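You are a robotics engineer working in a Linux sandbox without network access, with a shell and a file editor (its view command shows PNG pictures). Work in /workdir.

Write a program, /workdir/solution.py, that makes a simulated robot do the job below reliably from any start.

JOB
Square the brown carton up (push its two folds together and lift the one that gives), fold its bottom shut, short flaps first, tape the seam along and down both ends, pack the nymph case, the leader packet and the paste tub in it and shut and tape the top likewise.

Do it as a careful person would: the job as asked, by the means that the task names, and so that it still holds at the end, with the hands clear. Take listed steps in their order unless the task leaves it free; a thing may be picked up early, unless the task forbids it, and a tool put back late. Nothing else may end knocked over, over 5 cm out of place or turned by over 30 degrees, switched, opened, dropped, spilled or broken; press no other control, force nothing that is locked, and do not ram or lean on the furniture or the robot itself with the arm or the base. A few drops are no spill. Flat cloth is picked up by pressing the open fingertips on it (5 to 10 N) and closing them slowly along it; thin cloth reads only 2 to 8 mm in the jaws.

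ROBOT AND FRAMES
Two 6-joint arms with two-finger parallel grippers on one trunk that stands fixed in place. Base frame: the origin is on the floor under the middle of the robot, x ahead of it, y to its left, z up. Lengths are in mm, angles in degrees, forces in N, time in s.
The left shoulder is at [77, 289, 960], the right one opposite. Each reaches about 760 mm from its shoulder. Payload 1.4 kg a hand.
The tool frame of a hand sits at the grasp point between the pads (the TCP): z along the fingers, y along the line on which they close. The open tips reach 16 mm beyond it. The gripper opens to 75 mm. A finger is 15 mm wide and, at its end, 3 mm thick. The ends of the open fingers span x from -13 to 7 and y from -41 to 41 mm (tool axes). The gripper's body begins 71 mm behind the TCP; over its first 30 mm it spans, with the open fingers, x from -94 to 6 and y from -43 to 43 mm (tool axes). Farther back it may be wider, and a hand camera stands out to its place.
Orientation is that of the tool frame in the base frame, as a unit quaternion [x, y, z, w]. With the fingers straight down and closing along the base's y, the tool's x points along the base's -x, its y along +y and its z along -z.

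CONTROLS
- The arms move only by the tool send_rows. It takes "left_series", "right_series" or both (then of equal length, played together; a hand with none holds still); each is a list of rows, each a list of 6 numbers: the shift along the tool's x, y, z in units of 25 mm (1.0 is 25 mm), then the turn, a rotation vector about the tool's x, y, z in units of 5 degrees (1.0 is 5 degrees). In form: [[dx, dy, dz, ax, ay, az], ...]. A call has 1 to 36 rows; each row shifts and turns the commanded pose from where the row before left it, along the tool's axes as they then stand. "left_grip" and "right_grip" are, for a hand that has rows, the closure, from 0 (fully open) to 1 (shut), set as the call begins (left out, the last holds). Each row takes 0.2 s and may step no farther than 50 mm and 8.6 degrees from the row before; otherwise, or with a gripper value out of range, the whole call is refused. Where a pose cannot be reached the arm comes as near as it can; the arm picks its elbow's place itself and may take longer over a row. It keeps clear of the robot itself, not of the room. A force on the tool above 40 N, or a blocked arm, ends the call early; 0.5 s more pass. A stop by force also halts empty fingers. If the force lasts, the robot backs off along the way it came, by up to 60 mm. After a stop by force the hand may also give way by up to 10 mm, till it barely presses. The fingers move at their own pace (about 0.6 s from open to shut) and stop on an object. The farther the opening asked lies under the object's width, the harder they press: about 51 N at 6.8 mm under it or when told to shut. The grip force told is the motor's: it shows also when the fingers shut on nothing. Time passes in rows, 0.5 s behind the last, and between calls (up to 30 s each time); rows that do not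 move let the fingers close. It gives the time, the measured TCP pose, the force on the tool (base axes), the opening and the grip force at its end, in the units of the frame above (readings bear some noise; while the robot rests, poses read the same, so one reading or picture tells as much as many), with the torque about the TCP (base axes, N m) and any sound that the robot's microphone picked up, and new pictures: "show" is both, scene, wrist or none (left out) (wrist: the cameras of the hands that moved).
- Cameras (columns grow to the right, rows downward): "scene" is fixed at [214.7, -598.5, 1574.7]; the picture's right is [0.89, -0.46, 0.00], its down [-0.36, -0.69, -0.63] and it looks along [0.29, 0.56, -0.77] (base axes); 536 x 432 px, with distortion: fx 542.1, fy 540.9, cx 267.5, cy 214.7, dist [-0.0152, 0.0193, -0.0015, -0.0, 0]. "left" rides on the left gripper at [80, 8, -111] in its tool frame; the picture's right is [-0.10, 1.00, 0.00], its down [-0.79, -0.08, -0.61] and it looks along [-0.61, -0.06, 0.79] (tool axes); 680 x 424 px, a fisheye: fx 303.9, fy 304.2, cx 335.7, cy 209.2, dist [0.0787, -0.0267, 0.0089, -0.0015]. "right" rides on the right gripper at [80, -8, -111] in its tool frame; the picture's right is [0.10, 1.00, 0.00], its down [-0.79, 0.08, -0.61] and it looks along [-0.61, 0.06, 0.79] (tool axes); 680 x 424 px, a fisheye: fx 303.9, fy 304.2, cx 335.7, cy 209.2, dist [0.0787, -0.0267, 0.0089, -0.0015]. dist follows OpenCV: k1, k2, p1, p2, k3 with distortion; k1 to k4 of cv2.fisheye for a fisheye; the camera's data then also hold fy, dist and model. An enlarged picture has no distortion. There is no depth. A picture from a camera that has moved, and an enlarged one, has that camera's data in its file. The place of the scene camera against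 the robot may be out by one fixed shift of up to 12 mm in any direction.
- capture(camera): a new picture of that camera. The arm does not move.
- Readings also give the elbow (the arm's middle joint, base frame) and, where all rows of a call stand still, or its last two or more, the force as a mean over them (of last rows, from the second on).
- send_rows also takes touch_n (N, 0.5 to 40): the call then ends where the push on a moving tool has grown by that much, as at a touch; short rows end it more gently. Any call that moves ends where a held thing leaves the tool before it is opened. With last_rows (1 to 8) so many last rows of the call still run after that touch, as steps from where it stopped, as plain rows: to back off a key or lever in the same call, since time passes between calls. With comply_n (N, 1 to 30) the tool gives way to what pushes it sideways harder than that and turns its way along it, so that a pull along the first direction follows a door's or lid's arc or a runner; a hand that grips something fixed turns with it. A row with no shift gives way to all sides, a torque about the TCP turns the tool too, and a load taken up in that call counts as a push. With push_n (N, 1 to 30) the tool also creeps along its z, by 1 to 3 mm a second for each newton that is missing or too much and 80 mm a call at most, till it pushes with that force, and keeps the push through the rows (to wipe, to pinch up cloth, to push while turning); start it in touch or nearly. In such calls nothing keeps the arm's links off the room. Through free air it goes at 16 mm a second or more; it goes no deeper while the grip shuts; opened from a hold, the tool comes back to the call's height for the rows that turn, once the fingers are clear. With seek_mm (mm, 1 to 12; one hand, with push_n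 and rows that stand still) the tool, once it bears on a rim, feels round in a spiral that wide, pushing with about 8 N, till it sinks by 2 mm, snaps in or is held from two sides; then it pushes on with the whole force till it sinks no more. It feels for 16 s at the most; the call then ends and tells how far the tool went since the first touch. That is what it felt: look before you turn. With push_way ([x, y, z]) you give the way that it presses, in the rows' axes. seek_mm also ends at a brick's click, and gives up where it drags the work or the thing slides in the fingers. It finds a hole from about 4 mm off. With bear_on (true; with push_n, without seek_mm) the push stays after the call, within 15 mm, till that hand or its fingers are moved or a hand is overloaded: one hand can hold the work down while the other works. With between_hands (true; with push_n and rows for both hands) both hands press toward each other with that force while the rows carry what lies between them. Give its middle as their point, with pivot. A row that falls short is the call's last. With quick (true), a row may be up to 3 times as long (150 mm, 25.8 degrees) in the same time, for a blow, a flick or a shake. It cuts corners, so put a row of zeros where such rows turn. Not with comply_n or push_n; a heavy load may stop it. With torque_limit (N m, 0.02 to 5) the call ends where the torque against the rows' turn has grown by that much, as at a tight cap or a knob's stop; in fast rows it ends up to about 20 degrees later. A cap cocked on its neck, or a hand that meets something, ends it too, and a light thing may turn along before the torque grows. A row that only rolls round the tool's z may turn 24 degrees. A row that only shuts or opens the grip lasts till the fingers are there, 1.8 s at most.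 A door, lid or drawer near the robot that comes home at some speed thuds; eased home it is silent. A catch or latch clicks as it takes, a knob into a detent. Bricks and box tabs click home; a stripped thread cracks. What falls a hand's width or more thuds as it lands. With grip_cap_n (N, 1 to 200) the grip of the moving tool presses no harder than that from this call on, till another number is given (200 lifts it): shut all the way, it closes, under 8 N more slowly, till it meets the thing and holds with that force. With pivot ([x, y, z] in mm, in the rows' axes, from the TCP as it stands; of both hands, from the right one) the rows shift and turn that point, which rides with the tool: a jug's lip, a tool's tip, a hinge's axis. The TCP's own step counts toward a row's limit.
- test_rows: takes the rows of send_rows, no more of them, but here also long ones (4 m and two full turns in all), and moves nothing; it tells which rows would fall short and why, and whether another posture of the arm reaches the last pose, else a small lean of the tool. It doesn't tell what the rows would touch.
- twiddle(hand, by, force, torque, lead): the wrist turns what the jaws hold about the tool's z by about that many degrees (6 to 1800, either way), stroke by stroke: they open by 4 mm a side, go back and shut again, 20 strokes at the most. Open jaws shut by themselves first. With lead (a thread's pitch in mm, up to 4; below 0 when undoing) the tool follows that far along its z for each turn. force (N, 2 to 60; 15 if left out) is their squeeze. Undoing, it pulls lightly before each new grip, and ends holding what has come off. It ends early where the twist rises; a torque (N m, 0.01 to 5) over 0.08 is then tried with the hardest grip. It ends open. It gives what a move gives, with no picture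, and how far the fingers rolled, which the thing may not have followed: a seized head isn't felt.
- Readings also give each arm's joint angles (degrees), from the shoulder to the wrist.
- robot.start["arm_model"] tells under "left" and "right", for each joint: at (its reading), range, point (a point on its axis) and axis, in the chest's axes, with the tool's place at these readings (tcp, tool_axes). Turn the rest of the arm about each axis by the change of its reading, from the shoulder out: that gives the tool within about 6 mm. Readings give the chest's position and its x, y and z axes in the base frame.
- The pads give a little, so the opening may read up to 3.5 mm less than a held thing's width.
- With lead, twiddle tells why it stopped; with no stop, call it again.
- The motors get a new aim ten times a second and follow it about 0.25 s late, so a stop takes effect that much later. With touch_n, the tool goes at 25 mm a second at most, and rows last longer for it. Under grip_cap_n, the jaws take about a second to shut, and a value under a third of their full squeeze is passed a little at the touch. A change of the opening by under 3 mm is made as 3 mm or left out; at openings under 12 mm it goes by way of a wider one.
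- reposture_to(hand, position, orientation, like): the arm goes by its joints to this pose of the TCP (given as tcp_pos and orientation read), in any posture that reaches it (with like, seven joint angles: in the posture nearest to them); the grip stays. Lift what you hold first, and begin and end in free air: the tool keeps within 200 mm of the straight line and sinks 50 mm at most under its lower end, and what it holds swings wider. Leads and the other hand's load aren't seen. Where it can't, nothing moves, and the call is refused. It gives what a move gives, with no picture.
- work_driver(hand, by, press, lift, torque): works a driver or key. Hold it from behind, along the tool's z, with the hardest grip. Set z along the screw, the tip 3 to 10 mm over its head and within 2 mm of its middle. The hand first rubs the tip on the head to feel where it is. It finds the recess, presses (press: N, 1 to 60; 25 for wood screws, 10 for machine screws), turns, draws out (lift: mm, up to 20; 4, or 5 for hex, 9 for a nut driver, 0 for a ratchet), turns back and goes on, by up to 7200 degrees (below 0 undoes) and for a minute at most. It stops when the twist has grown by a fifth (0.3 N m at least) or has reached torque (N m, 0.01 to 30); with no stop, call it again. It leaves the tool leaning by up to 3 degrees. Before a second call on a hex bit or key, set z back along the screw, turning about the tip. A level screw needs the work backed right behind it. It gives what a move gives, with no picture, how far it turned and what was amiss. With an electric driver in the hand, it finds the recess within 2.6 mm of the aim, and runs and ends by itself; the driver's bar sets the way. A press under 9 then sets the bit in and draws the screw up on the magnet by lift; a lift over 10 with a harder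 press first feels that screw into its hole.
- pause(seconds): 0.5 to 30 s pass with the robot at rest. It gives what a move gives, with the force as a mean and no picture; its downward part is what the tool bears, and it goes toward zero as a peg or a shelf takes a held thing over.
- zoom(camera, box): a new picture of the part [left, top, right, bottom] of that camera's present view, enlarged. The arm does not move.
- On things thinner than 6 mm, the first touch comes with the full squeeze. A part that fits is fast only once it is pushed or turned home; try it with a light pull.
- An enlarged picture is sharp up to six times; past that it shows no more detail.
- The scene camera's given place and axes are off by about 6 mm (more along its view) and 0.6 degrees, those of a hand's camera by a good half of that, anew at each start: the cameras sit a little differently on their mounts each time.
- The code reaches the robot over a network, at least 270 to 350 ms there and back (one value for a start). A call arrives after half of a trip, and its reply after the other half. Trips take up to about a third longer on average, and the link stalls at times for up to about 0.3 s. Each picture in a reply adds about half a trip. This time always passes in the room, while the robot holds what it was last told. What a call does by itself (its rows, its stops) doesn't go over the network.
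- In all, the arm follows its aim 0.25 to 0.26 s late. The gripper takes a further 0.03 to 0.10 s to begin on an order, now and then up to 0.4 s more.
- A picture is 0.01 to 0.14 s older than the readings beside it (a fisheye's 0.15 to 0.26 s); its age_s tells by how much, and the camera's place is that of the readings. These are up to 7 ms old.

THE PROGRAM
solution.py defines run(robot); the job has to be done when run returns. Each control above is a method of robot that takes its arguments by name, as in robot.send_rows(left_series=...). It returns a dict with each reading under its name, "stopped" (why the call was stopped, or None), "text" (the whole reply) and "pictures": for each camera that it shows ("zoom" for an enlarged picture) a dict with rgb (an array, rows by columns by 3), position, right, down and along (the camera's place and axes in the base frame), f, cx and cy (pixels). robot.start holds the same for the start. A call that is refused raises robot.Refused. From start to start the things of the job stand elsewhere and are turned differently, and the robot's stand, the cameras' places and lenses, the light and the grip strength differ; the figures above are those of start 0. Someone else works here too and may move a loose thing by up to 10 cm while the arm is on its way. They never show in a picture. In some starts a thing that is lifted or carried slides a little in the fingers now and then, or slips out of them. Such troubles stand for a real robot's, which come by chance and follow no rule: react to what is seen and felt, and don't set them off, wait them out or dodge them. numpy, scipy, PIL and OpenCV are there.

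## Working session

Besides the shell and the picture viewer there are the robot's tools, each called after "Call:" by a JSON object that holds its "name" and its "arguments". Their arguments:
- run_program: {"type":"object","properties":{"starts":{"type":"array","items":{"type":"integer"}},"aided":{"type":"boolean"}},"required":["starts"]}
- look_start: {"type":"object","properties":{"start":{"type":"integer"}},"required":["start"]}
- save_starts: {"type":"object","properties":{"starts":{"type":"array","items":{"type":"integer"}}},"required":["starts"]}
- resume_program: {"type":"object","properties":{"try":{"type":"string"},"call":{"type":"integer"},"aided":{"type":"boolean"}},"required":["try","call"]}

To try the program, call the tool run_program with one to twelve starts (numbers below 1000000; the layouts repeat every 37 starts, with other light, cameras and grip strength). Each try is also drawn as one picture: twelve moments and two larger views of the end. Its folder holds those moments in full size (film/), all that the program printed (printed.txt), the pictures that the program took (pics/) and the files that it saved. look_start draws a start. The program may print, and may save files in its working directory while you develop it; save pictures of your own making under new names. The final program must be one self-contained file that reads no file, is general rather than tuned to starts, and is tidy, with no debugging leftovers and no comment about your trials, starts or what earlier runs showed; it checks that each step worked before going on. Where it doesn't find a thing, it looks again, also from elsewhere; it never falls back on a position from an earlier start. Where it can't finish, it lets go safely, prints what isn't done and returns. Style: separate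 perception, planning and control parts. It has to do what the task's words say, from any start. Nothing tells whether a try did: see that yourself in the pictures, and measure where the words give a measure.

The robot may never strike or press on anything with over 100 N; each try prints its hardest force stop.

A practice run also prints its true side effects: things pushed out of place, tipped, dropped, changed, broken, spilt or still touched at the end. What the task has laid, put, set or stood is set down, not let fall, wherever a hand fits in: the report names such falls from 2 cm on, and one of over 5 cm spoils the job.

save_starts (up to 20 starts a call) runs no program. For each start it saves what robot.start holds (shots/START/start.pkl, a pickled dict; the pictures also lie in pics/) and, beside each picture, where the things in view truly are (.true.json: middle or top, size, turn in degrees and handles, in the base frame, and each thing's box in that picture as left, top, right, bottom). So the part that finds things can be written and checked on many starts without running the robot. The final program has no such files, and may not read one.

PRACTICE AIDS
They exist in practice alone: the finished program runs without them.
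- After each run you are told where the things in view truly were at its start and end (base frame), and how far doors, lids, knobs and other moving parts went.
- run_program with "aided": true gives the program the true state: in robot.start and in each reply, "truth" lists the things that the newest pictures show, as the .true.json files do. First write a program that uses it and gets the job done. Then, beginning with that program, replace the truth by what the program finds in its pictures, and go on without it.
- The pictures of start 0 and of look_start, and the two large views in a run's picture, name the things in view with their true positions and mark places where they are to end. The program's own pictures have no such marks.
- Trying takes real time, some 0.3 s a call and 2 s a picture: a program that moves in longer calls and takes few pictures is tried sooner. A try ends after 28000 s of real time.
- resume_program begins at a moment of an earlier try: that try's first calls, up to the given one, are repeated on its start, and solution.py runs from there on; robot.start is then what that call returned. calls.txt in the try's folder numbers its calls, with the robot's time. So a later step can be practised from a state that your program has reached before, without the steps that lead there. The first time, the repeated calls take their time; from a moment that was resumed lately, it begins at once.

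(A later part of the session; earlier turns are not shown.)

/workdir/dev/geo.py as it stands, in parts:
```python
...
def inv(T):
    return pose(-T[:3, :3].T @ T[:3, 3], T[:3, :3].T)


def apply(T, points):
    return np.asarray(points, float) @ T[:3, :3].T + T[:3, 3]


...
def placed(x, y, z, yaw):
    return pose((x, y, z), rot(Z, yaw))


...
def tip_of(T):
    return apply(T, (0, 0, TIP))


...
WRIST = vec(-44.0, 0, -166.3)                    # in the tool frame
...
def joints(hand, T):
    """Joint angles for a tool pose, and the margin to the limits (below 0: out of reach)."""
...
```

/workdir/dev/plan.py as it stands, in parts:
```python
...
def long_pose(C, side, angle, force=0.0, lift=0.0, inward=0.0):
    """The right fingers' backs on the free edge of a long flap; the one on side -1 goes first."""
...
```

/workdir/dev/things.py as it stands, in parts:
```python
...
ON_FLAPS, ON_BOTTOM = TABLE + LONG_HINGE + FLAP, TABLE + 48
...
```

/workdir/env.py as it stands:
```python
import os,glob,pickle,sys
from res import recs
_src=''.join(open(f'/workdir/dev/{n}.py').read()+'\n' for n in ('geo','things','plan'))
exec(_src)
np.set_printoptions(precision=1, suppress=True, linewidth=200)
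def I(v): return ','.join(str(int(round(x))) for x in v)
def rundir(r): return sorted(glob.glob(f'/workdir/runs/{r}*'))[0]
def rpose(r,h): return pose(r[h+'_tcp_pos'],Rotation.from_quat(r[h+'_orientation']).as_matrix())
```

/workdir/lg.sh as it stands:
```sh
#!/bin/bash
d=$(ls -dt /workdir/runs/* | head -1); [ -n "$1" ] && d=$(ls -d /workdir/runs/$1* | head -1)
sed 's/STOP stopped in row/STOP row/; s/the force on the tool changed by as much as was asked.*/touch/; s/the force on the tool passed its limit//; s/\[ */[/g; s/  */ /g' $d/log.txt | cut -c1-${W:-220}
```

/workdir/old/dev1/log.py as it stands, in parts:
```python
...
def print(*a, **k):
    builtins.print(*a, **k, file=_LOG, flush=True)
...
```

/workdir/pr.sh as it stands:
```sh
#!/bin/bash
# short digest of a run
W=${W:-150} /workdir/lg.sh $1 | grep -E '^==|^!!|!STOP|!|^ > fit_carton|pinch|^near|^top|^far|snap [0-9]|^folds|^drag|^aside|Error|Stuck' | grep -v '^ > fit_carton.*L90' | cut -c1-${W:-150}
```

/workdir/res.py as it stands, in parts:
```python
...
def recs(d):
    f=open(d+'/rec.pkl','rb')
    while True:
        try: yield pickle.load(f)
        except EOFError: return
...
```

Call:
{"name": "run_program", "arguments": {"starts": [3,0,18], "aided": true}}

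```text
start 3: the program ran to its end; ended at 564 s after 260 calls; force stops 1, the hardest at 44 N; side effects: none; picture: runs/076_start3/film.png
truly, at the start (base frame, mm): brown carton middle [372.0, 325.0, 732.0], turned -79.0 degrees; nymph case middle [582.0, -89.0, 743.0], turned 87.0 degrees; brown carton inside top [333.0, 317.0, 803.0], turned -79.0 degrees; leader packet middle [324.0, -5.0, 744.0], turned 12.0 degrees; paste tub middle [255.0, -86.0, 746.0], turned -126.0 degrees; brown carton back bottom flap middle [320.0, 172.0, 741.0], turned to 0.0 degrees (shut 90.0, open 0.0); brown carton left bottom flap middle [290.0, 339.0, 738.0], turned to 0.0 degrees (shut 90.0, open 0.0); brown carton front bottom flap middle [292.0, 309.0, 732.0], turned to 0.0 degrees (shut 90.0, open 0.0); brown carton back wall middle [399.0, 187.0, 741.0], turned to 178.0 degrees (shut 90.0, open 0.0); brown carton left wall middle [366.0, 354.0, 738.0], turned to 2.0 degrees (shut 90.0, open 0.0); brown carton left top flap middle [442.0, 369.0, 738.0], turned to 0.0 degrees (shut 90.0, open 0.0); brown carton front top flap middle [452.0, 341.0, 732.0], turned to 0.0 degrees (shut 90.0, open 0.0); brown carton back top flap middle [479.0, 203.0, 741.0], turned to 0.0 degrees (shut 90.0, open 0.0); scrap tray middle [410.0, -255.0, 741.0], turned -87.0 degrees; red tape gun middle [422.0, 532.0, 759.0], turned 2.0 degrees; carton leaflet middle [631.0, 235.0, 863.0], turned -92.0 degrees
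truly, at the end (base frame, mm): brown carton middle [276.0, 130.0, 846.0], turned -148.0 degrees; nymph case middle [303.0, -224.0, 743.0], turned 63.0 degrees; brown carton inside top [313.0, 69.0, 886.0], turned -148.0 degrees; leader packet middle [314.0, -345.0, 744.0], turned -56.0 degrees; paste tub middle [282.0, -452.0, 746.0], turned 147.0 degrees; brown carton front bottom flap middle [288.0, 109.0, 918.0], turned to 42.5 degrees (shut 90.0, open 0.0); brown carton back bottom flap middle [333.0, 25.0, 918.0], turned to 42.6 degrees (shut 90.0, open 0.0); brown carton right bottom flap middle [255.0, 31.0, 888.0], turned to 89.6 degrees (shut 90.0, open 0.0); brown carton right wall middle [224.0, 13.0, 846.0], turned to 87.2 degrees (shut 90.0, open 0.0); brown carton left bottom flap middle [366.0, 103.0, 885.0], turned to 95.2 degrees (shut 90.0, open 0.0); brown carton back wall middle [346.0, 4.0, 846.0], turned to 92.8 degrees (shut 90.0, open 0.0); brown carton left wall middle [398.0, 120.0, 846.0], turned to 87.2 degrees (shut 90.0, open 0.0); brown carton right top flap middle [222.0, 12.0, 769.0], turned to -3.2 degrees (shut 90.0, open 0.0); brown carton front top flap middle [278.0, 126.0, 765.0], turned to 6.3 degrees (shut 90.0, open 0.0); brown carton left top flap middle [397.0, 119.0, 769.0], turned to 1.3 degrees (shut 90.0, open 0.0); carton leaflet middle [588.0, 99.0, 863.0], turned -70.0 degrees
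truly, parts that move: brown carton back bottom flap turns from 90 (shut) to 0 (open) degrees: 0 at the start, -14.8 to 75.5 on the way, 42.6 at the end; brown carton left bottom flap turns from 90 (shut) to 0 (open) degrees: 0 at the start, 0 to 157.8 on the way, 95.2 at the end; brown carton front bottom flap turns from 90 (shut) to 0 (open) degrees: 0 at the start, -2.1 to 75.4 on the way, 42.5 at the end; brown carton back wall turns from 90 (shut) to 0 (open) degrees: 178 at the start, 45 to 178 on the way, 92.8 at the end; brown carton left wall turns from 90 (shut) to 0 (open) degrees: 2 at the start, 2 to 135 on the way, 87.2 at the end; brown carton left top flap turns from 90 (shut) to 0 (open) degrees: 0 at the start, 0 to 1.4 on the way, 1.3 at the end; brown carton front top flap turns from 90 (shut) to 0 (open) degrees: 0 at the start, -0.1 to 11.9 on the way, 6.3 at the end; brown carton back top flap turns from 90 (shut) to 0 (open) degrees: 0 at the start, -1.7 to 1.6 on the way, 0.9 at the end
failed shut and tape the bottom

start 0: the program ran to its end; ended at 536 s after 232 calls; force stops 0; side effects: fr scrap was pushed out of place; swap gun is still touched; picture: runs/076_start0/film.png
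truly, at the start (base frame, mm): nymph case middle [622.0, -329.0, 743.0], turned -147.0 degrees; brown carton inside top [495.0, 80.0, 803.0], turned -90.0 degrees; leader packet middle [481.0, -345.0, 744.0], turned 33.0 degrees; paste tub middle [418.0, -247.0, 746.0], turned 153.0 degrees; brown carton left bottom flap middle [458.0, 110.0, 738.0], turned to 0.0 degrees (shut 90.0, open 0.0); brown carton front bottom flap middle [454.0, 80.0, 732.0], turned to 0.0 degrees (shut 90.0, open 0.0); brown carton back bottom flap middle [454.0, -60.0, 741.0], turned to 0.0 degrees (shut 90.0, open 0.0); brown carton left wall middle [535.0, 110.0, 738.0], turned to 2.0 degrees (shut 90.0, open 0.0); brown carton right bottom flap middle [458.0, -90.0, 734.0], turned to -0.0 degrees (shut 90.0, open 0.0); brown carton back wall middle [535.0, -60.0, 741.0], turned to 178.0 degrees (shut 90.0, open 0.0); brown carton left top flap middle [612.0, 110.0, 738.0], turned to 0.0 degrees (shut 90.0, open 0.0); brown carton right wall middle [535.0, -90.0, 734.0], turned to 2.0 degrees (shut 90.0, open 0.0); brown carton front top flap middle [616.0, 80.0, 732.0], turned to 0.0 degrees (shut 90.0, open 0.0); red tape gun middle [554.0, 315.0, 759.0], turned 0.0 degrees; brown carton back top flap middle [616.0, -60.0, 741.0], turned to 0.0 degrees (shut 90.0, open 0.0); scrap tray middle [560.0, -455.0, 741.0], turned -87.0 degrees
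truly, at the end (base frame, mm): brown carton middle [353.0, -400.0, 846.0], turned -128.0 degrees; nymph case middle [554.0, -451.0, 743.0], turned -139.0 degrees; brown carton inside top [409.0, -445.0, 886.0], turned -128.0 degrees; red tape gun middle [342.0, -88.0, 1043.0], turned 172.0 degrees; brown carton front bottom flap middle [375.0, -418.0, 913.0], turned to 53.2 degrees (shut 90.0, open 0.0); brown carton left bottom flap middle [452.0, -391.0, 884.0], turned to 96.9 degrees (shut 90.0, open 0.0); brown carton left wall middle [473.0, -363.0, 846.0], turned to 91.7 degrees (shut 90.0, open 0.0); brown carton front top flap middle [352.0, -400.0, 765.0], turned to -0.4 degrees (shut 90.0, open 0.0); brown carton right bottom flap middle [369.0, -494.0, 886.0], turned to 92.8 degrees (shut 90.0, open 0.0); brown carton back bottom flap middle [446.0, -468.0, 914.0], turned to 51.7 degrees (shut 90.0, open 0.0); brown carton left top flap middle [473.0, -363.0, 769.0], turned to 0.6 degrees (shut 90.0, open 0.0); brown carton right wall middle [348.0, -523.0, 846.0], turned to 91.7 degrees (shut 90.0, open 0.0); brown carton back wall middle [468.0, -486.0, 846.0], turned to 88.3 degrees (shut 90.0, open 0.0); brown carton right top flap middle [347.0, -523.0, 769.0], turned to 0.1 degrees (shut 90.0, open 0.0)
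truly, parts that move: brown carton left bottom flap turns from 90 (shut) to 0 (open) degrees: 0 at the start, 0 to 160.2 on the way, 96.9 at the end; brown carton front bottom flap turns from 90 (shut) to 0 (open) degrees: 0 at the start, -12.8 to 90.5 on the way, 53.2 at the end; brown carton back bottom flap turns from 90 (shut) to 0 (open) degrees: 0 at the start, -20.8 to 90.2 on the way, 51.7 at the end; brown carton left wall turns from 90 (shut) to 0 (open) degrees: 2 at the start, 2 to 135 on the way, 91.7 at the end; brown carton right bottom flap turns from 90 (shut) to 0 (open) degrees: -0 at the start, -0 to 155.1 on the way, 92.8 at the end; brown carton back wall turns from 90 (shut) to 0 (open) degrees: 178 at the start, 45 to 178 on the way, 88.3 at the end; brown carton left top flap turns from 90 (shut) to 0 (open) degrees: 0 at the start, 0 to 2.2 on the way, 0.6 at the end; brown carton right wall turns from 90 (shut) to 0 (open) degrees: 2 at the start, 2 to 135 on the way, 91.7 at the end
failed shut and tape the bottom

start 18: the program ran to its end; ended at 660 s after 309 calls; force stops 1, the hardest at 45 N; side effects: swap gun on the floor; picture: runs/076_start18/film.png
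truly, at the start (base frame, mm): brown carton middle [380.0, 105.0, 732.0], turned -86.0 degrees; nymph case middle [532.0, -246.0, 743.0], turned -132.0 degrees; brown carton inside top [340.0, 103.0, 803.0], turned -86.0 degrees; leader packet middle [309.0, -317.0, 744.0], turned -77.0 degrees; paste tub middle [360.0, -214.0, 746.0], turned 132.0 degrees; brown carton left bottom flap middle [300.0, 130.0, 738.0], turned to 0.0 degrees (shut 90.0, open 0.0); brown carton front bottom flap middle [298.0, 100.0, 732.0], turned to 0.0 degrees (shut 90.0, open 0.0); brown carton left wall middle [378.0, 135.0, 738.0], turned to 2.0 degrees (shut 90.0, open 0.0); brown carton left top flap middle [455.0, 140.0, 738.0], turned to 0.0 degrees (shut 90.0, open 0.0); brown carton back bottom flap middle [308.0, -40.0, 741.0], turned to 0.0 degrees (shut 90.0, open 0.0); brown carton front top flap middle [461.0, 111.0, 732.0], turned to 0.0 degrees (shut 90.0, open 0.0); brown carton back wall middle [389.0, -34.0, 741.0], turned to 178.0 degrees (shut 90.0, open 0.0); brown carton back top flap middle [470.0, -29.0, 741.0], turned to 0.0 degrees (shut 90.0, open 0.0); red tape gun middle [536.0, 331.0, 759.0], turned 4.0 degrees; carton leaflet middle [699.0, 10.0, 863.0], turned -90.0 degrees; scrap tray middle [460.0, -455.0, 741.0], turned -87.0 degrees
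truly, at the end (base frame, mm): brown carton middle [349.0, 146.0, 769.0], turned 16.0 degrees; nymph case middle [430.0, -341.0, 743.0], turned 174.0 degrees; brown carton inside top [371.0, 68.0, 779.0], turned 16.0 degrees; leader packet middle [309.0, -317.0, 744.0], turned -77.0 degrees; paste tub middle [332.0, -525.0, 746.0], turned 81.0 degrees; brown carton left top flap middle [258.0, 107.0, 874.0], turned to 1.2 degrees (shut 90.0, open 0.0); brown carton back top flap middle [374.0, 83.0, 919.0], turned to 0.6 degrees (shut 90.0, open 0.0); brown carton front top flap middle [336.0, 190.0, 835.0], turned to 3.8 degrees (shut 90.0, open 0.0); brown carton right top flap middle [453.0, 164.0, 873.0], turned to -0.4 degrees (shut 90.0, open 0.0); brown carton left wall middle [270.0, 63.0, 811.0], turned to 87.3 degrees (shut 90.0, open 0.0); brown carton back wall middle [387.0, 36.0, 854.0], turned to 92.7 degrees (shut 90.0, open 0.0); brown carton left bottom flap middle [310.0, 51.0, 778.0], turned to 93.6 degrees (shut 90.0, open 0.0); brown carton right wall middle [466.0, 119.0, 811.0], turned to 87.3 degrees (shut 90.0, open 0.0); brown carton right bottom flap middle [439.0, 84.0, 778.0], turned to 89.0 degrees (shut 90.0, open 0.0); brown carton back bottom flap middle [392.0, 18.0, 782.0], turned to 49.0 degrees (shut 90.0, open 0.0); brown carton front bottom flap middle [366.0, 85.0, 732.0], turned to 53.7 degrees (shut 90.0, open 0.0)
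truly, parts that move: brown carton left bottom flap turns from 90 (shut) to 0 (open) degrees: 0 at the start, 0 to 159 on the way, 93.6 at the end; brown carton front bottom flap turns from 90 (shut) to 0 (open) degrees: 0 at the start, -3.1 to 89.9 on the way, 53.7 at the end; brown carton left wall turns from 90 (shut) to 0 (open) degrees: 2 at the start, 2 to 135 on the way, 87.3 at the end; brown carton left top flap turns from 90 (shut) to 0 (open) degrees: 0 at the start, -1.4 to 2.6 on the way, 1.2 at the end; brown carton back bottom flap turns from 90 (shut) to 0 (open) degrees: 0 at the start, -14.6 to 90 on the way, 49 at the end; brown carton front top flap turns from 90 (shut) to 0 (open) degrees: 0 at the start, -0.6 to 16.4 on the way, 3.8 at the end; brown carton back wall turns from 90 (shut) to 0 (open) degrees: 178 at the start, 45 to 178 on the way, 92.7 at the end; brown carton back top flap turns from 90 (shut) to 0 (open) degrees: 0 at the start, -2 to 10.3 on the way, 0.6 at the end
failed turn the carton over
```

View /workdir/runs/076_start3/film.png

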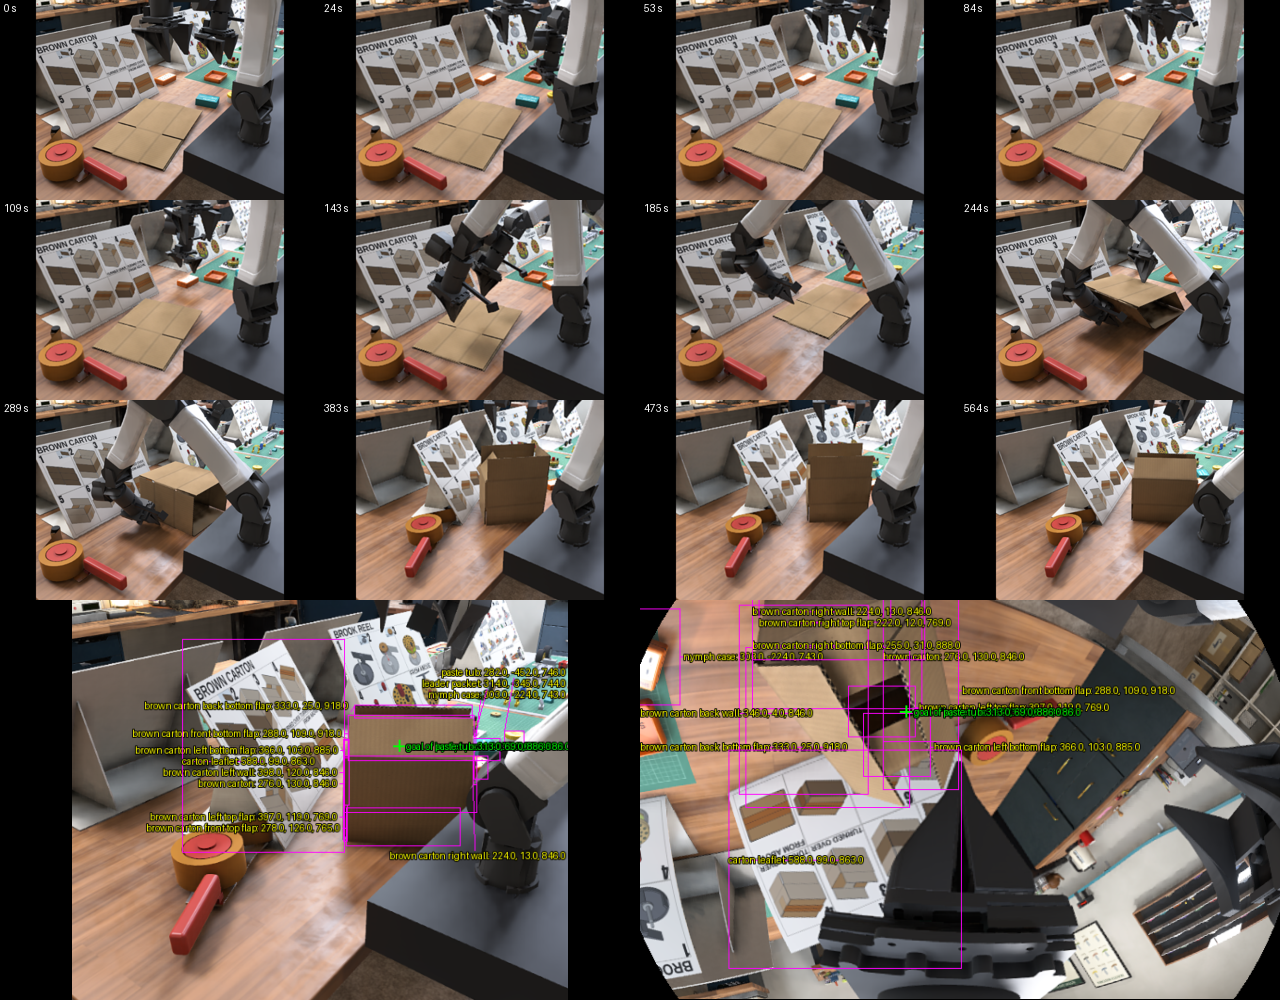

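```bash
cd /workdir; W=170 ./pr.sh 076_start3 ; W=150 ./lg.sh 076_start3 | sed -n '/== 2/,$p' | grep -v 'watch\|find_gun\|take\|release' | head -90
```

```text
== 0 make room for the carton
aside paste tub 255,-86,746 yaw-126 286,-447,746 yaw147 30
aside leader packet 324,-5,744 yaw12 307,-339,744 yaw-54 30
drag nymph case 582,-89,743 -93,-37,0 31
aside nymph case 485,-128,743 yaw86 298,-223,743 yaw63 23
== 1 square the carton up
folds 334 332
folds 334 294
 > fit_carton 362,110,804 yaw85 sh-2 S0,0 L0,0
== 2 stand it bottom up
pinch 3.3
 > fit_carton 350,83,846 yaw53 sh14 S0,0 L0,1
== 3 lay the tape gun ready
== 4 shut and tape the bottom
 > fit_carton 344,92,846 yaw47 sh3 S41,0 L-2,1
 > fit_carton 357,105,846 yaw44 sh4 S41,35 L-1,-2
 > fit_carton 357,107,846 yaw41 sh3 S100,100 L-1,-2
pinch 2.6
 > fit_carton 335,71,846 yaw40 sh3 S96,90 L-1,-1
pinch 2.6
 > fit_carton 338,72,846 yaw40 sh3 S96,90 L-1,-1
pinch 2.6
 > fit_carton 337,72,846 yaw40 sh3 S96,90 L-1,-1
#520 fold_longs r 369,54,939 d-1,2,4 r1,-1,-1 F0,0,4 w0 m54 !STOP row 19 (right hand): at 44 N (the readings are from after th 
 > fit_carton 311,69,846 yaw32 sh3 S95,90 L1,31
 > fit_carton 311,67,846 yaw32 sh3 S95,90 L42,43
#560 fold_longs l 226,246,1086 d10,1,4 r0,-2,1 F0,0,1 w75 m2 r 259,25,1045 d11,8,2 r1,1,-3 F0,0,2 w0 m29 !left hand ou row 7 (row 7: joint 4 at its end (1 is at the shoul
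#564 fold_longs l 216,260,1120 d10,3,1 r0,0,0 F0,0,-1 w75 m5 !left hand ou row 4 (row 4: joint 4 at its end (1 is at the shoulder); short by 7.0 mm and 2.0 degrees) 
!! lution.py", line 1439, in run
 raise Stuck(f'the way of the {hand} hand is blocked')
<run_path>.Stuck: the way of the left hand is blocked
== 2 stand it bottom up
#302 stand_up r 244,98,917 d-2,-3,-11 r-1,1,1 F1,1,1 w68 m45 
#303 stand_up r 246,97,885 d1,-3,-9 r-1,0,0 F0,0,1 w68 m42 
#304 stand_up r 246,103,892 d1,2,-2 r1,0,0 F0,1,-2 w68 m42 
#306 stand_up r 280,112,884 d-1,4,-4 r1,1,0 F-1,-2,1 w68 m33 
#307 stand_up r 284,112,896 d4,5,8 r0,-4,1 F0,0,1 w3 m33 
pinch 3.3
#309 stand_up r 285,121,942 d4,4,4 r1,-2,0 F1,0,-2 w3 m46 
#315 stand_up r 403,12,960 d7,7,5 r1,-2,0 F-2,-3,-1 w3 m68 
#316 stand_up r 399,11,952 d3,6,4 r1,-1,0 F0,0,2 w2 m67 
#317 stand_up r 400,11,951 d4,6,3 r1,-1,0 F3,2,6 w3 m66 
#318 stand_up r 405,15,946 d9,10,16 r3,-3,0 F-3,-2,15 w3 m63 
#319 let_go r 399,10,934 d3,4,4 r2,-1,0 F-1,-1,1 w37 m63 
#321 let_go r 374,-30,1022 d7,5,2 r2,-1,0 F0,0,-2 w37 m58 
 > fit_carton 350,83,846 yaw53 sh14 S0,0 L0,1
== 3 lay the tape gun ready
#344 lay l 408,468,768 d-1,6,-4 r2,0,1 F-2,-2,-3 w22 m33 
== 4 shut and tape the bottom
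#360 start_shorts l 443,195,1004 d1,-2,-4 r-1,-1,1 F-3,1,-1 w0 m11 r 292,-377,1041 d12,3,6 r1,-1,0 F1,0,1 w0 m7 
#361 start_shorts l 438,198,980 d-4,0,-5 r0,0,0 F0,0,0 w0 m11 
#362 start_shorts l 446,195,983 d4,-2,-1 r0,-1,0 F-2,1,-2 w0 m11 
#370 start_shorts l 373,137,923 d8,0,6 r0,-3,-1 F1,-1,5 w0 m30 
#378 start_shorts l 414,167,960 d8,2,4 r0,-3,1 F-2,2,0 w0 m19 
#379 start_shorts l 417,170,1008 d7,0,1 r0,-2,0 F-3,2,-2 w0 m17 
 > fit_carton 344,92,846 yaw47 sh3 S41,0 L-2,1
#388 start_shorts l 237,-6,1010 d-3,5,3 r0,-1,-3 F-2,2,-1 w0 m23 r 292,-378,1041 d12,2,6 r1,-1,0 F2,0,1 w0 m7 
#390 start_shorts l 237,-5,988 d-3,6,4 r1,0,-1 F0,0,0 w0 m29 
#390 start_shorts l 243,-10,984 d3,0,-1 r0,-1,0 F-1,1,0 w0 m30 
#398 start_shorts l 302,50,929 d-5,-10,11 r-2,3,1 F-4,-3,11 w0 m36 
#406 start_shorts l 275,19,955 d1,-4,-1 r-1,0,-1 F0,0,-1 w0 m35 
#408 start_shorts l 277,13,1005 d7,-5,-2 r-2,-1,0 F1,-1,-1 w0 m23 
 > fit_carton 357,105,846 yaw44 sh4 S41,35 L-1,-2
#415 fold_shorts l 428,174,1002 d6,-3,-5 r0,-1,0 F-2,1,-1 w0 m24 r 278,27,1008 d-2,-3,1 r0,1,1 F0,0,1 w0 m44 
#417 fold_shorts l 426,174,940 d3,-3,-6 r0,0,0 F2,-1,2 w0 m38 r 277,27,946 d-2,-3,1 r0,0,0 F0,1,1 w0 m58 
#418 fold_shorts l 428,174,943 d6,-2,-3 r0,-1,0 F0,-1,-1 w0 m37 r 280,32,944 d0,1,-2 r0,0,0 F-1,-2,0 w0 m58 
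#425 fold_shorts l 410,162,867 d-11,-9,2 r-2,2,1 F-6,-2,4 w0 m57 r 297,46,864 d14,16,7 r4,-3,-1 F4,4,3 w0 m58 
#449 fold_shorts l 410,158,936 d5,-2,2 r0,-1,1 F-3,0,-1 w0 m42 r 306,56,932 d4,5,-1 r1,0,0 F1,3,0 w0 m49 
#451 fold_shorts l 414,156,1006 d10,-3,2 r0,-2,1 F-2,0,-1 w0 m26 r 308,60,1004 d6,8,0 r2,-1,0 F-2,-2,-1 w0 m34 
 > fit_carton 357,107,846 yaw41 sh3 S100,100 L-1,-2
#457 align r 354,20,998 d0,4,-1 r0,0,1 F0,2,1 w60 m63 
#458 align r 358,22,972 d-2,2,-1 r0,1,0 F0,0,2 w60 m67 
#459 align r 363,24,972 d3,4,-1 r1,0,0 F2,2,1 w60 m66 
#460 align r 392,47,927 d-1,-1,-3 r0,0,-1 F-3,-2,0 w60 m70 
#462 align r 396,52,932 d4,4,2 r1,-1,0 F-2,-2,-1 w60 m71 
#463 align r 398,54,935 d6,6,5 r1,-1,0 F1,2,3 w3 m71 
pinch 2.6
#465 align r 389,1,935 d6,5,3 r1,-1,0 F2,2,0 w3 m60 
#466 align r 389,0,934 d6,5,4 r1,-1,0 F0,1,2 w3 m60 
#467 align r 388,-1,934 d4,4,4 r1,-1,0 F2,3,0 w3 m59 
#468 let_go r 385,-3,931 d2,2,1 r0,-1,0 F0,1,0 w38 m59 
#470 let_go r 352,-32,1021 d6,5,1 r1,-1,1 F1,0,-1 w38 m58 
 > fit_carton 335,71,846 yaw40 sh3 S96,90 L-1,-1
#476 align r 329,-24,996 d-3,-4,-3 r-1,1,2 F2,0,1 w60 m61 
#477 align r 334,-20,971 d-3,-4,-1 r-1,1,1 F0,0,1 w60 m57 
#478 align r 338,-14,973 d1,2,0 r0,0,0 F-2,-2,-1 w60 m57 
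#480 align r 368,11,928 d-1,-1,-2 r0,0,-1 F-2,-2,0 w60 m59 
#481 align r 372,14,930 d2,2,0 r1,-1,0 F-1,0,0 w60 m60 
#482 align r 372,15,932 d2,3,2 r0,-1,0 F-3,-2,0 w3 m60 
pinch 2.6
#484 align r 387,-1,933 d4,3,1 r0,-1,-1 F2,2,0 w3 m60 
#485 align r 387,-2,932 d3,3,2 r1,-1,0 F1,1,1 w3 m59 
#486 align r 387,-2,931 d4,2,1 r1,-1,0 F1,0,0 w3 m59 
#487 let_go r 386,-2,931 d2,3,1 r1,-1,0 F0,0,-2 w38 m59 
#489 let_go r 352,-31,1023 d6,6,3 r1,-1,1 F0,0,-1 w38 m58 
 > fit_carton 338,72,846 yaw40 sh3 S96,90 L-1,-1
#495 align r 334,-18,1001 d0,1,1 r0,0,1 F1,0,2 w60 m62 
#496 align r 336,-16,972 d-4,-2,-1 r-1,1,1 F1,-1,0 w60 m58 
#497 align r 341,-13,973 d1,2,1 r0,0,1 F-1,-1,0 w60 m58 
#499 align r 373,12,929 d0,0,-1 r0,0,-1 F-2,-2,-1 w60 m60 
#501 align r 376,15,931 d3,2,1 r1,-1,0 F-2,-2,0 w3 m60 
pinch 2.6
#502 align r 387,0,931 d3,4,-1 r1,0,-1 F2,2,1 w3 m59 
#503 align r 387,0,930 d3,4,0 r1,0,-1 F0,1,1 w3 m59 
#504 align r 387,-2,931 d4,3,1 r1,-1,0 F0,1,0 w3 m59 
#506 let_go r 386,-3,931 d2,2,1 r0,0,0 F0,0,-1 w38 m59 
#508 let_go r 353,-31,1025 d7,6,5 r1,-1,1 F1,0,-1 w38 m58 
 > fit_carton 337,72,846 yaw40 sh3 S96,90 L-1,-1
#514 fold_longs l 292,378,1040 d12,-2,5 r-1,-2,-1 F0,0,0 w75 m10 r 399,-23,999 d-4,-1,0 r1,1,0 F-1,0,1 w0 m38 
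#515 fold_longs r 402,-23,988 d-1,-1,3 r0,0,0 F0,0,1 w0 m41 
#516 fold_longs r 403,-21,985 d0,2,-1 r0,0,0 F1,-2,1 w0 m41 
#520 fold_longs r 369,54,939 d-1,2,4 r1,-1,-1 F0,0,4 w0 m54 !STOP row 19 (right hand): at 44 N (the readings are from after th 
#528 fold_longs r 363,26,972 d-3,5,-8 r1,2,1 F-1,-3,1 w0 m33 
 > fit_carton 311,69,846 yaw32 sh3 S95,90 L1,31
#537 fold_longs l 290,378,1038 d10,-2,4 r-1,-1,-1 F-2,0,-2 w75 m10 r 258,173,1018 d-9,-4,-6 r-1,2,2 F0,-2,0 w0 m17 
#538 fold_longs r 255,171,978 d-11,-5,-8 r-2,2,1 F1,2,1 w0 m17 
#540 fold_longs r 266,179,984 d-1,2,-1 r0,0,0 F-1,-2,-2 w0 m17 
#545 fold_longs r 307,109,912 d10,20,30 r8,-5,1 F1,1,11 w0 m18 
#553 fold_longs r 314,115,977 d6,5,-1 r1,-1,-1 F0,-1,-2 w0 m17 
 > fit_carton 311,67,846 yaw32 sh3 S95,90 L42,43
#560 fold_longs l 226,246,1086 d10,1,4 r0,-2,1 F0,0,1 w75 m2 r 259,25,1045 d11,8,2 r1,1,-3 F0,0,2 w0 m29 !left hand ou row 7 (row 7: joint 4 at its en
```

View /workdir/runs/076_start0/film.png

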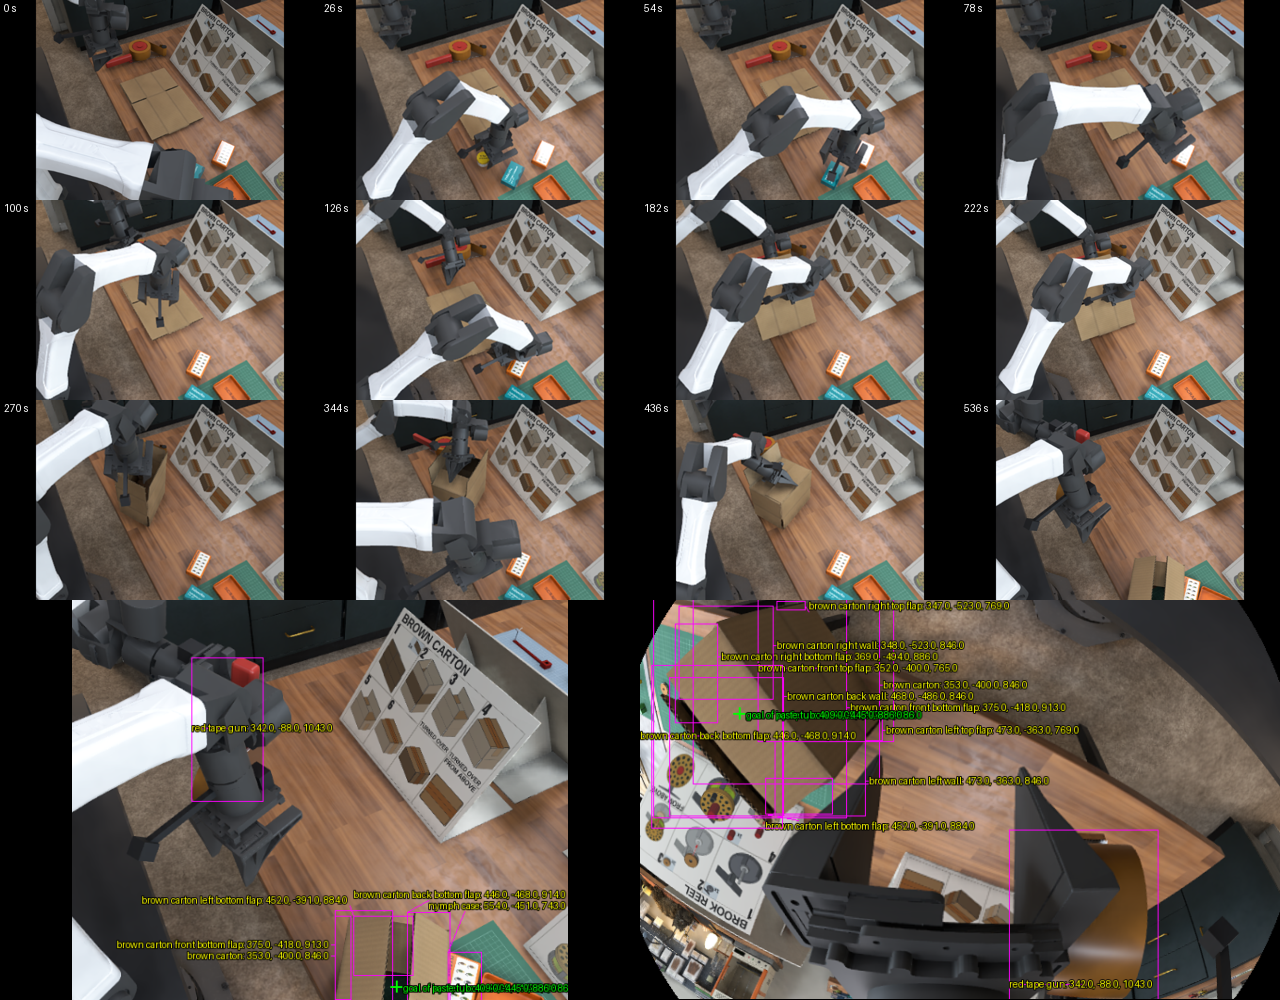

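```bash
cd /workdir; W=120 ./pr.sh 076_start0 ; W=150 ./lg.sh 076_start0 | tail -34; echo; W=120 ./pr.sh 076_start18 | head -22; W=130 ./lg.sh 076_start18 | sed -n '/== 4/,/== 5/p' | sed -n '/find_gun/,$p' | head -50
```

```text
== 0 make room for the carton
aside paste tub 418,-247,746 yaw153 437,-545,746 yaw117 30
aside leader packet 481,-345,744 yaw33 450,-427,744 yaw-63 27
drag nymph case 622,-329,743 -100,5,0 34
== 1 square the carton up
folds 323 321
folds 323 294
 > fit_carton 439,52,804 yaw89 sh-2 S0,0 L0,0
== 2 stand it bottom up
pinch 2.7
#266 let_go r 494,-31,940 d8,5,10 r2,-2,0 F-2,-2,0 w38 m74 !right hand o1 (row 1: the arm can't take that pose from this
 > fit_carton 473,40,846 yaw43 sh14 S0,0 L1,-5
== 3 lay the tape gun ready
== 4 shut and tape the bottom
 > fit_carton 463,46,846 yaw40 sh3 S41,0 L-2,-5
 > fit_carton 474,54,846 yaw40 sh4 S41,39 L-2,-5
 > fit_carton 474,54,846 yaw39 sh3 S103,103 L-1,-5
pinch 2.7
#415 let_go r 478,-39,934 d7,4,4 r2,-2,0 F0,0,0 w38 m68 !right hand o1 (row 1: the arm can't take that pose from this po
 > fit_carton 457,24,846 yaw30 sh3 S97,93 L-1,-5
 > fit_carton 459,24,846 yaw27 sh1 S97,93 L-2,52
 > fit_carton 464,22,846 yaw28 sh3 S97,93 L47,52
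 > fit_carton 410,-443,846 yaw52 sh-2 S97,93 L53,52
#536 to l 356,-89,1103 d-1,9,-27 r7,2,3 F-6,22,-2 w22 m58 !left hand ou arm can: row 8 (row 8: the arm would meet the ot
!! Traceback (most recent call last):
 raise Stuck('the tape gun was stopped')
<run_path>.Stuck: the tape gun was stopped
#508 take l 470,450,842 d2,0,-4 r0,0,-1 F-3,-1,-1 w75 m27 
#509 take l 469,450,814 d1,0,-2 r0,1,0 F0,0,0 w75 m27 
#511 take l 469,450,812 d2,0,-4 r0,0,0 F3,1,0 w75 m28 
 > find_gun 526,261,759 yaw-63
#512 take l 470,451,796 d2,1,0 r0,0,0 F0,0,0 w75 m28 
#513 take l 469,450,794 d1,0,-2 r0,0,0 F2,0,-1 w75 m28 
#515 take l 467,448,757 d-1,-2,1 r0,0,0 F0,0,1 w75 m28 
#516 take l 470,449,756 d3,-1,0 r0,-1,0 F-1,1,4 w22 m28 
#519 tape l 474,453,903 d1,9,-11 r3,1,1 F0,0,-5 w22 m20 
#526 tape l 433,178,1166 d5,6,-8 r0,3,2 F0,0,-6 w22 m23 
#529 tape l 310,57,1171 d-3,6,-8 r1,2,-1 F2,-1,-3 w22 m49 
#531 to l 336,-45,1128 d-6,9,-21 r5,2,0 F-2,2,-5 w22 m54 
#533 to l 357,-38,1115 d-3,9,-15 r4,2,1 F0,-1,-3 w22 m52 
 > fit_carton 410,-443,846 yaw52 sh-2 S97,93 L53,52
 guess -123,0,71
 > find_roller 299,298,63
#536 to l 356,-89,1103 d-1,9,-27 r7,2,3 F-6,22,-2 w22 m58 !left hand ou arm can: row 8 (row 8: the arm would meet the other arm; short by 3.0 mm and 0
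!! Traceback (most recent call last):
 File "solution.py", line 1439, in run
 try: step()
 ~~~~^^
 File "solution.py", line 1369, in close_bottom
 self.close_end()
 ~~~~~~~~~~~~~~^^
 File "solution.py", line 1363, in close_end
 self.gun.tape()
 ~~~~~~~~~~~~~^^
 File "solution.py", line 1073, in tape
 self.to(C, -130, 40, 80)
 ~~~~~~~^^^^^^^^^^^^^^^^^
 File "solution.py", line 1044, in to
 raise Stuck('the tape gun was stopped')
<run_path>.Stuck: the tape gun was stopped


== 0 make room for the carton
aside paste tub 360,-214,746 yaw132 332,-520,746 yaw81 30
aside nymph case 532,-246,743 yaw-132 428,-339,743 yaw174 30
== 1 square the carton up
folds 324 322
folds 324 292
 > fit_carton 388,58,804 yaw88 sh-2 S0,0 L1,0
== 2 stand it bottom up
pinch 2.7
 > fit_carton 368,68,846 yaw54 sh13 S0,0 L0,-3
== 3 lay the tape gun ready
== 4 shut and tape the bottom
 > fit_carton 367,77,846 yaw47 sh3 S40,0 L-2,-3
 > fit_carton 381,88,846 yaw43 sh5 S40,36 L-1,-5
 > fit_carton 384,87,846 yaw41 sh3 S96,91 L-1,-5
pinch 2.5
 > fit_carton 351,58,846 yaw42 sh3 S96,91 L-1,-4
#407 fold_longs r 391,43,950 d2,2,8 r1,-2,-1 F0,-2,6 w0 m54 !STOP row 19 (right hand): at 45 N (the readings are from af
 > fit_carton 372,65,846 yaw35 sh3 S96,91 L0,24
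 > fit_carton 376,61,846 yaw35 sh3 S96,91 L28,30
 > fit_carton 368,72,845 yaw35 sh3 S96,91 L57,55
#477 tape l 428,389,992 d-5,2,-5 r0,0,2 F0,1,-1 w0 m38 !STOP row 9 (left hand): the held thing left the tool; the comman
 > find_gun 464,265,759 yaw-64
#463 take l 417,452,852 d9,-3,6 r0,-1,-2 F-2,-1,0 w75 m34 
#464 take l 416,450,824 d7,-4,8 r-1,0,-1 F-1,0,1 w75 m34 
#465 take l 410,453,814 d2,-1,-2 r-1,-1,0 F2,1,0 w75 m34 
 > find_gun 464,265,759 yaw-64
#467 take l 410,454,797 d2,0,1 r0,-1,0 F1,-1,1 w75 m34 
#468 take l 412,455,795 d4,0,-1 r0,-1,0 F-2,-2,0 w75 m34 
#469 take l 410,454,757 d1,-1,1 r0,0,0 F-1,0,1 w75 m34 
#471 take l 412,455,756 d4,0,0 r0,-1,0 F1,2,5 w22 m34 
#474 tape l 414,455,903 d1,6,-10 r2,1,1 F1,1,-6 w22 m26 
#477 tape l 428,389,992 d-5,2,-5 r0,0,2 F0,1,-1 w0 m38 !STOP row 9 (left hand): the held thing left the tool; the commanded pose i
#478 tape l 434,392,1042 d1,5,-5 r1,-2,2 F-2,-1,0 w0 m26 
#484 tape l 304,228,1160 d-3,5,-7 r-1,2,3 F0,0,1 w0 m12 
#486 tape l 198,86,1177 d-10,-2,-4 r0,1,-1 F0,0,1 w0 m27 
#488 to l 245,-9,1138 d-5,4,-12 r2,0,2 F-1,1,-2 w0 m36 
#490 to l 260,10,1118 d-1,4,-7 r1,0,3 F1,-1,1 w0 m30 
#491 to l 255,12,1112 d-2,3,-6 r1,0,2 F0,-1,1 w0 m28 
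 > fit_carton 376,60,846 yaw35 sh2 S96,91 L77,76
 > find_roller None
#494 to l 250,12,1084 d-5,2,-7 r1,0,2 F0,0,1 w0 m22 
#496 to l 257,16,1040 d-4,3,-7 r1,0,3 F-1,-1,1 w0 m13 
#498 to l 280,32,1040 d-5,2,-8 r0,1,2 F1,1,0 w0 m13 
#499 to l 292,41,1076 d-2,4,-2 r0,-1,3 F0,0,-2 w0 m17 
#501 to l 295,53,1088 d-2,3,-2 r0,-1,3 F0,0,-1 w0 m19 
near 
#502 to l 283,51,1094 d-1,4,0 r0,-2,3 F0,-1,-2 w0 m21 
#504 to l 258,30,1110 d-5,1,-3 r-1,0,1 F0,1,-1 w0 m26 
#505 to l 252,24,1106 d-7,1,-3 r-1,1,1 F0,0,0 w0 m25 
#508 to l 248,24,1059 d-4,1,1 r-1,-1,2 F1,0,1 w0 m23 
 > fit_carton 376,60,846 yaw35 sh2 S96,91 L77,76
 > find_roller None
#510 to l 269,15,1047 d-7,2,-10 r0,2,2 F0,0,-1 w0 m25 
 > fit_carton 376,60,846 yaw35 sh2 S96,91 L77,76
 > find_roller None
#513 to l 300,16,1050 d-4,5,-9 r1,0,2 F-2,2,-2 w0 m28 
 > fit_carton 376,60,846 yaw35 sh2 S96,91 L76,76
 > find_roller None
#516 to l 322,24,1052 d-5,4,-8 r1,1,2 F-2,3,0 w0 m29 
top 
#518 leave_seam r 401,109,951 d0,9,26 r7,0,1 F0,1,-1 w0 m28 
#520 leave_seam r 472,26,954 d8,14,22 r7,-1,0 F-4,-2,0 w0 m33 
#523 to l 388,65,1065 d-4,5,-9 r1,0,3 F-2,0,-1 w0 m35 
#526 to l 457,121,1058 d-5,5,-9 r1,0,3 F-3,0,0 w0 m42 
#529 to l 510,169,1031 d-5,4,-9 r1,0,3 F-2,0,0 w0 m31 
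#531 steady r 380,25,959 d0,10,28 r8,1,1 F4,1,-1 w0 m33 
#533 steady r 381,16,927 d1,17,35 r10,1,1 F1,0,3 w0 m35 
 > fit_carton 382,63,846 yaw35 sh3 S96,91 L48,62
 > find_roller None
#536 to l 554,209,999 d-5,3,-8 r1,0,3 F-3,-1,1 w0 m25 
top2 
```

```bash
cd /workdir; W=330 ./lg.sh 076_start0 | grep '^#266\|^#415'; W=200 ./lg.sh 076_start0 | sed -n '/L47,52/,/find_gun/p'; cat > a.py <<'E'
from env import *
C=placed(360,51,ON_FLAPS,40)
for a in (30,45,60,75,90):
    N=inv(C)@long_pose(C,-1,a,0,inward=5)
    print(a,'tip',I(tip_of(N)),'base',I(apply(N,(-94,20,-52))),I(apply(N,(-94,-20,-52))),'corners',I(apply(N,(-94,43,-71))),I(apply(N,(-94,-43,-71))),I(apply(N,(-94,43,-101))),I(apply(N,(-94,-43,-101))),'wrist',I(apply(N,WRIST)),'cam',I(apply(N,(80,-8,-111))),I(joints('right',C@N)[0]))
for run in ('076_start0',):
  for r in recs(rundir(run)):
    if r[0]=='move' and (255<r[2]['clock']<270 or 480<r[2]['clock']<503): print(round(r[2]['clock']),r[3],r[2]['right_joint angles'],I(joints('right',r[1]['right'])[0]))
E
python3 a.py
```

```text
#266 let_go r 494,-31,940 d8,5,10 r2,-2,0 F-2,-2,0 w38 m74 !right hand o1 (row 1: the arm can't take that pose from this posture; short by 0.0 mm and 4.0 degrees) 
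#415 let_go r 478,-39,934 d7,4,4 r2,-2,0 F0,0,0 w38 m68 !right hand o1 (row 1: the arm can't take that pose from this posture; short by 0.0 mm and 4.0 degrees) 
 > fit_carton 464,22,846 yaw28 sh3 S97,93 L47,52
#472 fold_longs l 353,238,1104 d9,7,0 r0,0,1 F2,0,1 w75 m5 r 489,77,1000 d4,2,6 r0,-3,1 F1,-1,1 w0 m-17 
#473 fold_longs r 494,83,988 d9,7,14 r2,-3,0 F-2,-2,0 w0 m-21 
#474 fold_longs r 485,77,968 d0,1,-6 r0,2,0 F3,2,0 w0 m-19 
#478 fold_longs r 486,67,906 d-1,28,30 r9,5,1 F0,1,19 w0 m-4 
 > fit_carton 467,22,846 yaw28 sh3 S97,93 L90,86
#483 watch l 400,396,949 d5,1,-1 r0,0,-1 F-1,0,0 w75 m35 
 > find_gun None
30 tip -4,-66,97 base -16,44,136 16,33,156 corners -44,55,141 27,32,184 -57,63,167 13,39,210 wrist -69,21,249 cam -83,-110,217 54,22,91,43,111,-60
45 tip -4,-64,79 base -16,46,119 16,35,139 corners -44,57,124 27,34,167 -57,65,149 13,41,193 wrist -69,23,232 cam -83,-108,199 54,23,94,40,111,-60
60 tip -4,-64,68 base -16,50,93 16,42,114 corners -44,62,96 27,44,142 -57,73,121 13,55,167 wrist -69,42,208 cam -83,-92,193 57,26,95,38,119,-60
75 tip -4,-64,62 base -16,53,65 16,50,87 corners -44,65,65 27,57,114 -57,81,87 13,73,136 wrist -69,68,179 cam -83,-67,190 60,31,95,37,130,-61
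90 tip -4,-63,55 base -16,53,38 16,53,61 corners -44,65,37 27,65,86 -57,84,56 13,84,105 wrist -69,86,148 cam -83,-45,181 63,35,94,36,139,-61
256 stand_up [59.0, 15.0, 0.0, 139.8, -49.5, 102.1, -69.2] 59,15,139,-48,103,-68
261 stand_up [30.0, 21.6, 0.0, 92.9, 18.4, 81.9, -10.0] 30,22,94,19,81,-8
262 stand_up [30.1, 21.9, 0.0, 93.4, 18.3, 81.7, -9.4] 30,22,95,17,81,-8
263 stand_up [29.5, 22.0, 0.0, 94.4, 17.7, 80.7, -9.2] 29,22,96,18,80,-8
265 stand_up [29.4, 22.5, 0.0, 97.2, 12.8, 79.9, -9.0] 29,23,99,14,80,-8
266 let_go [29.3, 22.4, 0.0, 97.5, 12.7, 79.9, -9.1] 29,23,99,14,80,-8
268 let_go [27.5, 6.4, 0.0, 101.7, 23.4, 78.9, -9.8] 28,9,95,31,79,-9
483 watch [26.9, 65.5, 0.0, 34.8, 68.3, 53.6, 86.9] 27,78,14,85,65,87
486 watch [26.9, 65.5, 0.0, 34.8, 68.3, 53.6, 86.9] 27,78,14,85,65,87
492 watch [-31.4, 7.2, 0.0, 97.1, 69.8, 82.1, -99.6] -27,9,86,82,89,-96
498 watch [-32.2, -6.2, 0.0, 110.6, 68.3, 86.1, -33.1] -27,-4,99,80,93,-26
502 watch [28.5, -2.2, 0.0, 102.8, 71.2, 90.3, 2.9] 30,7,88,84,91,7
```

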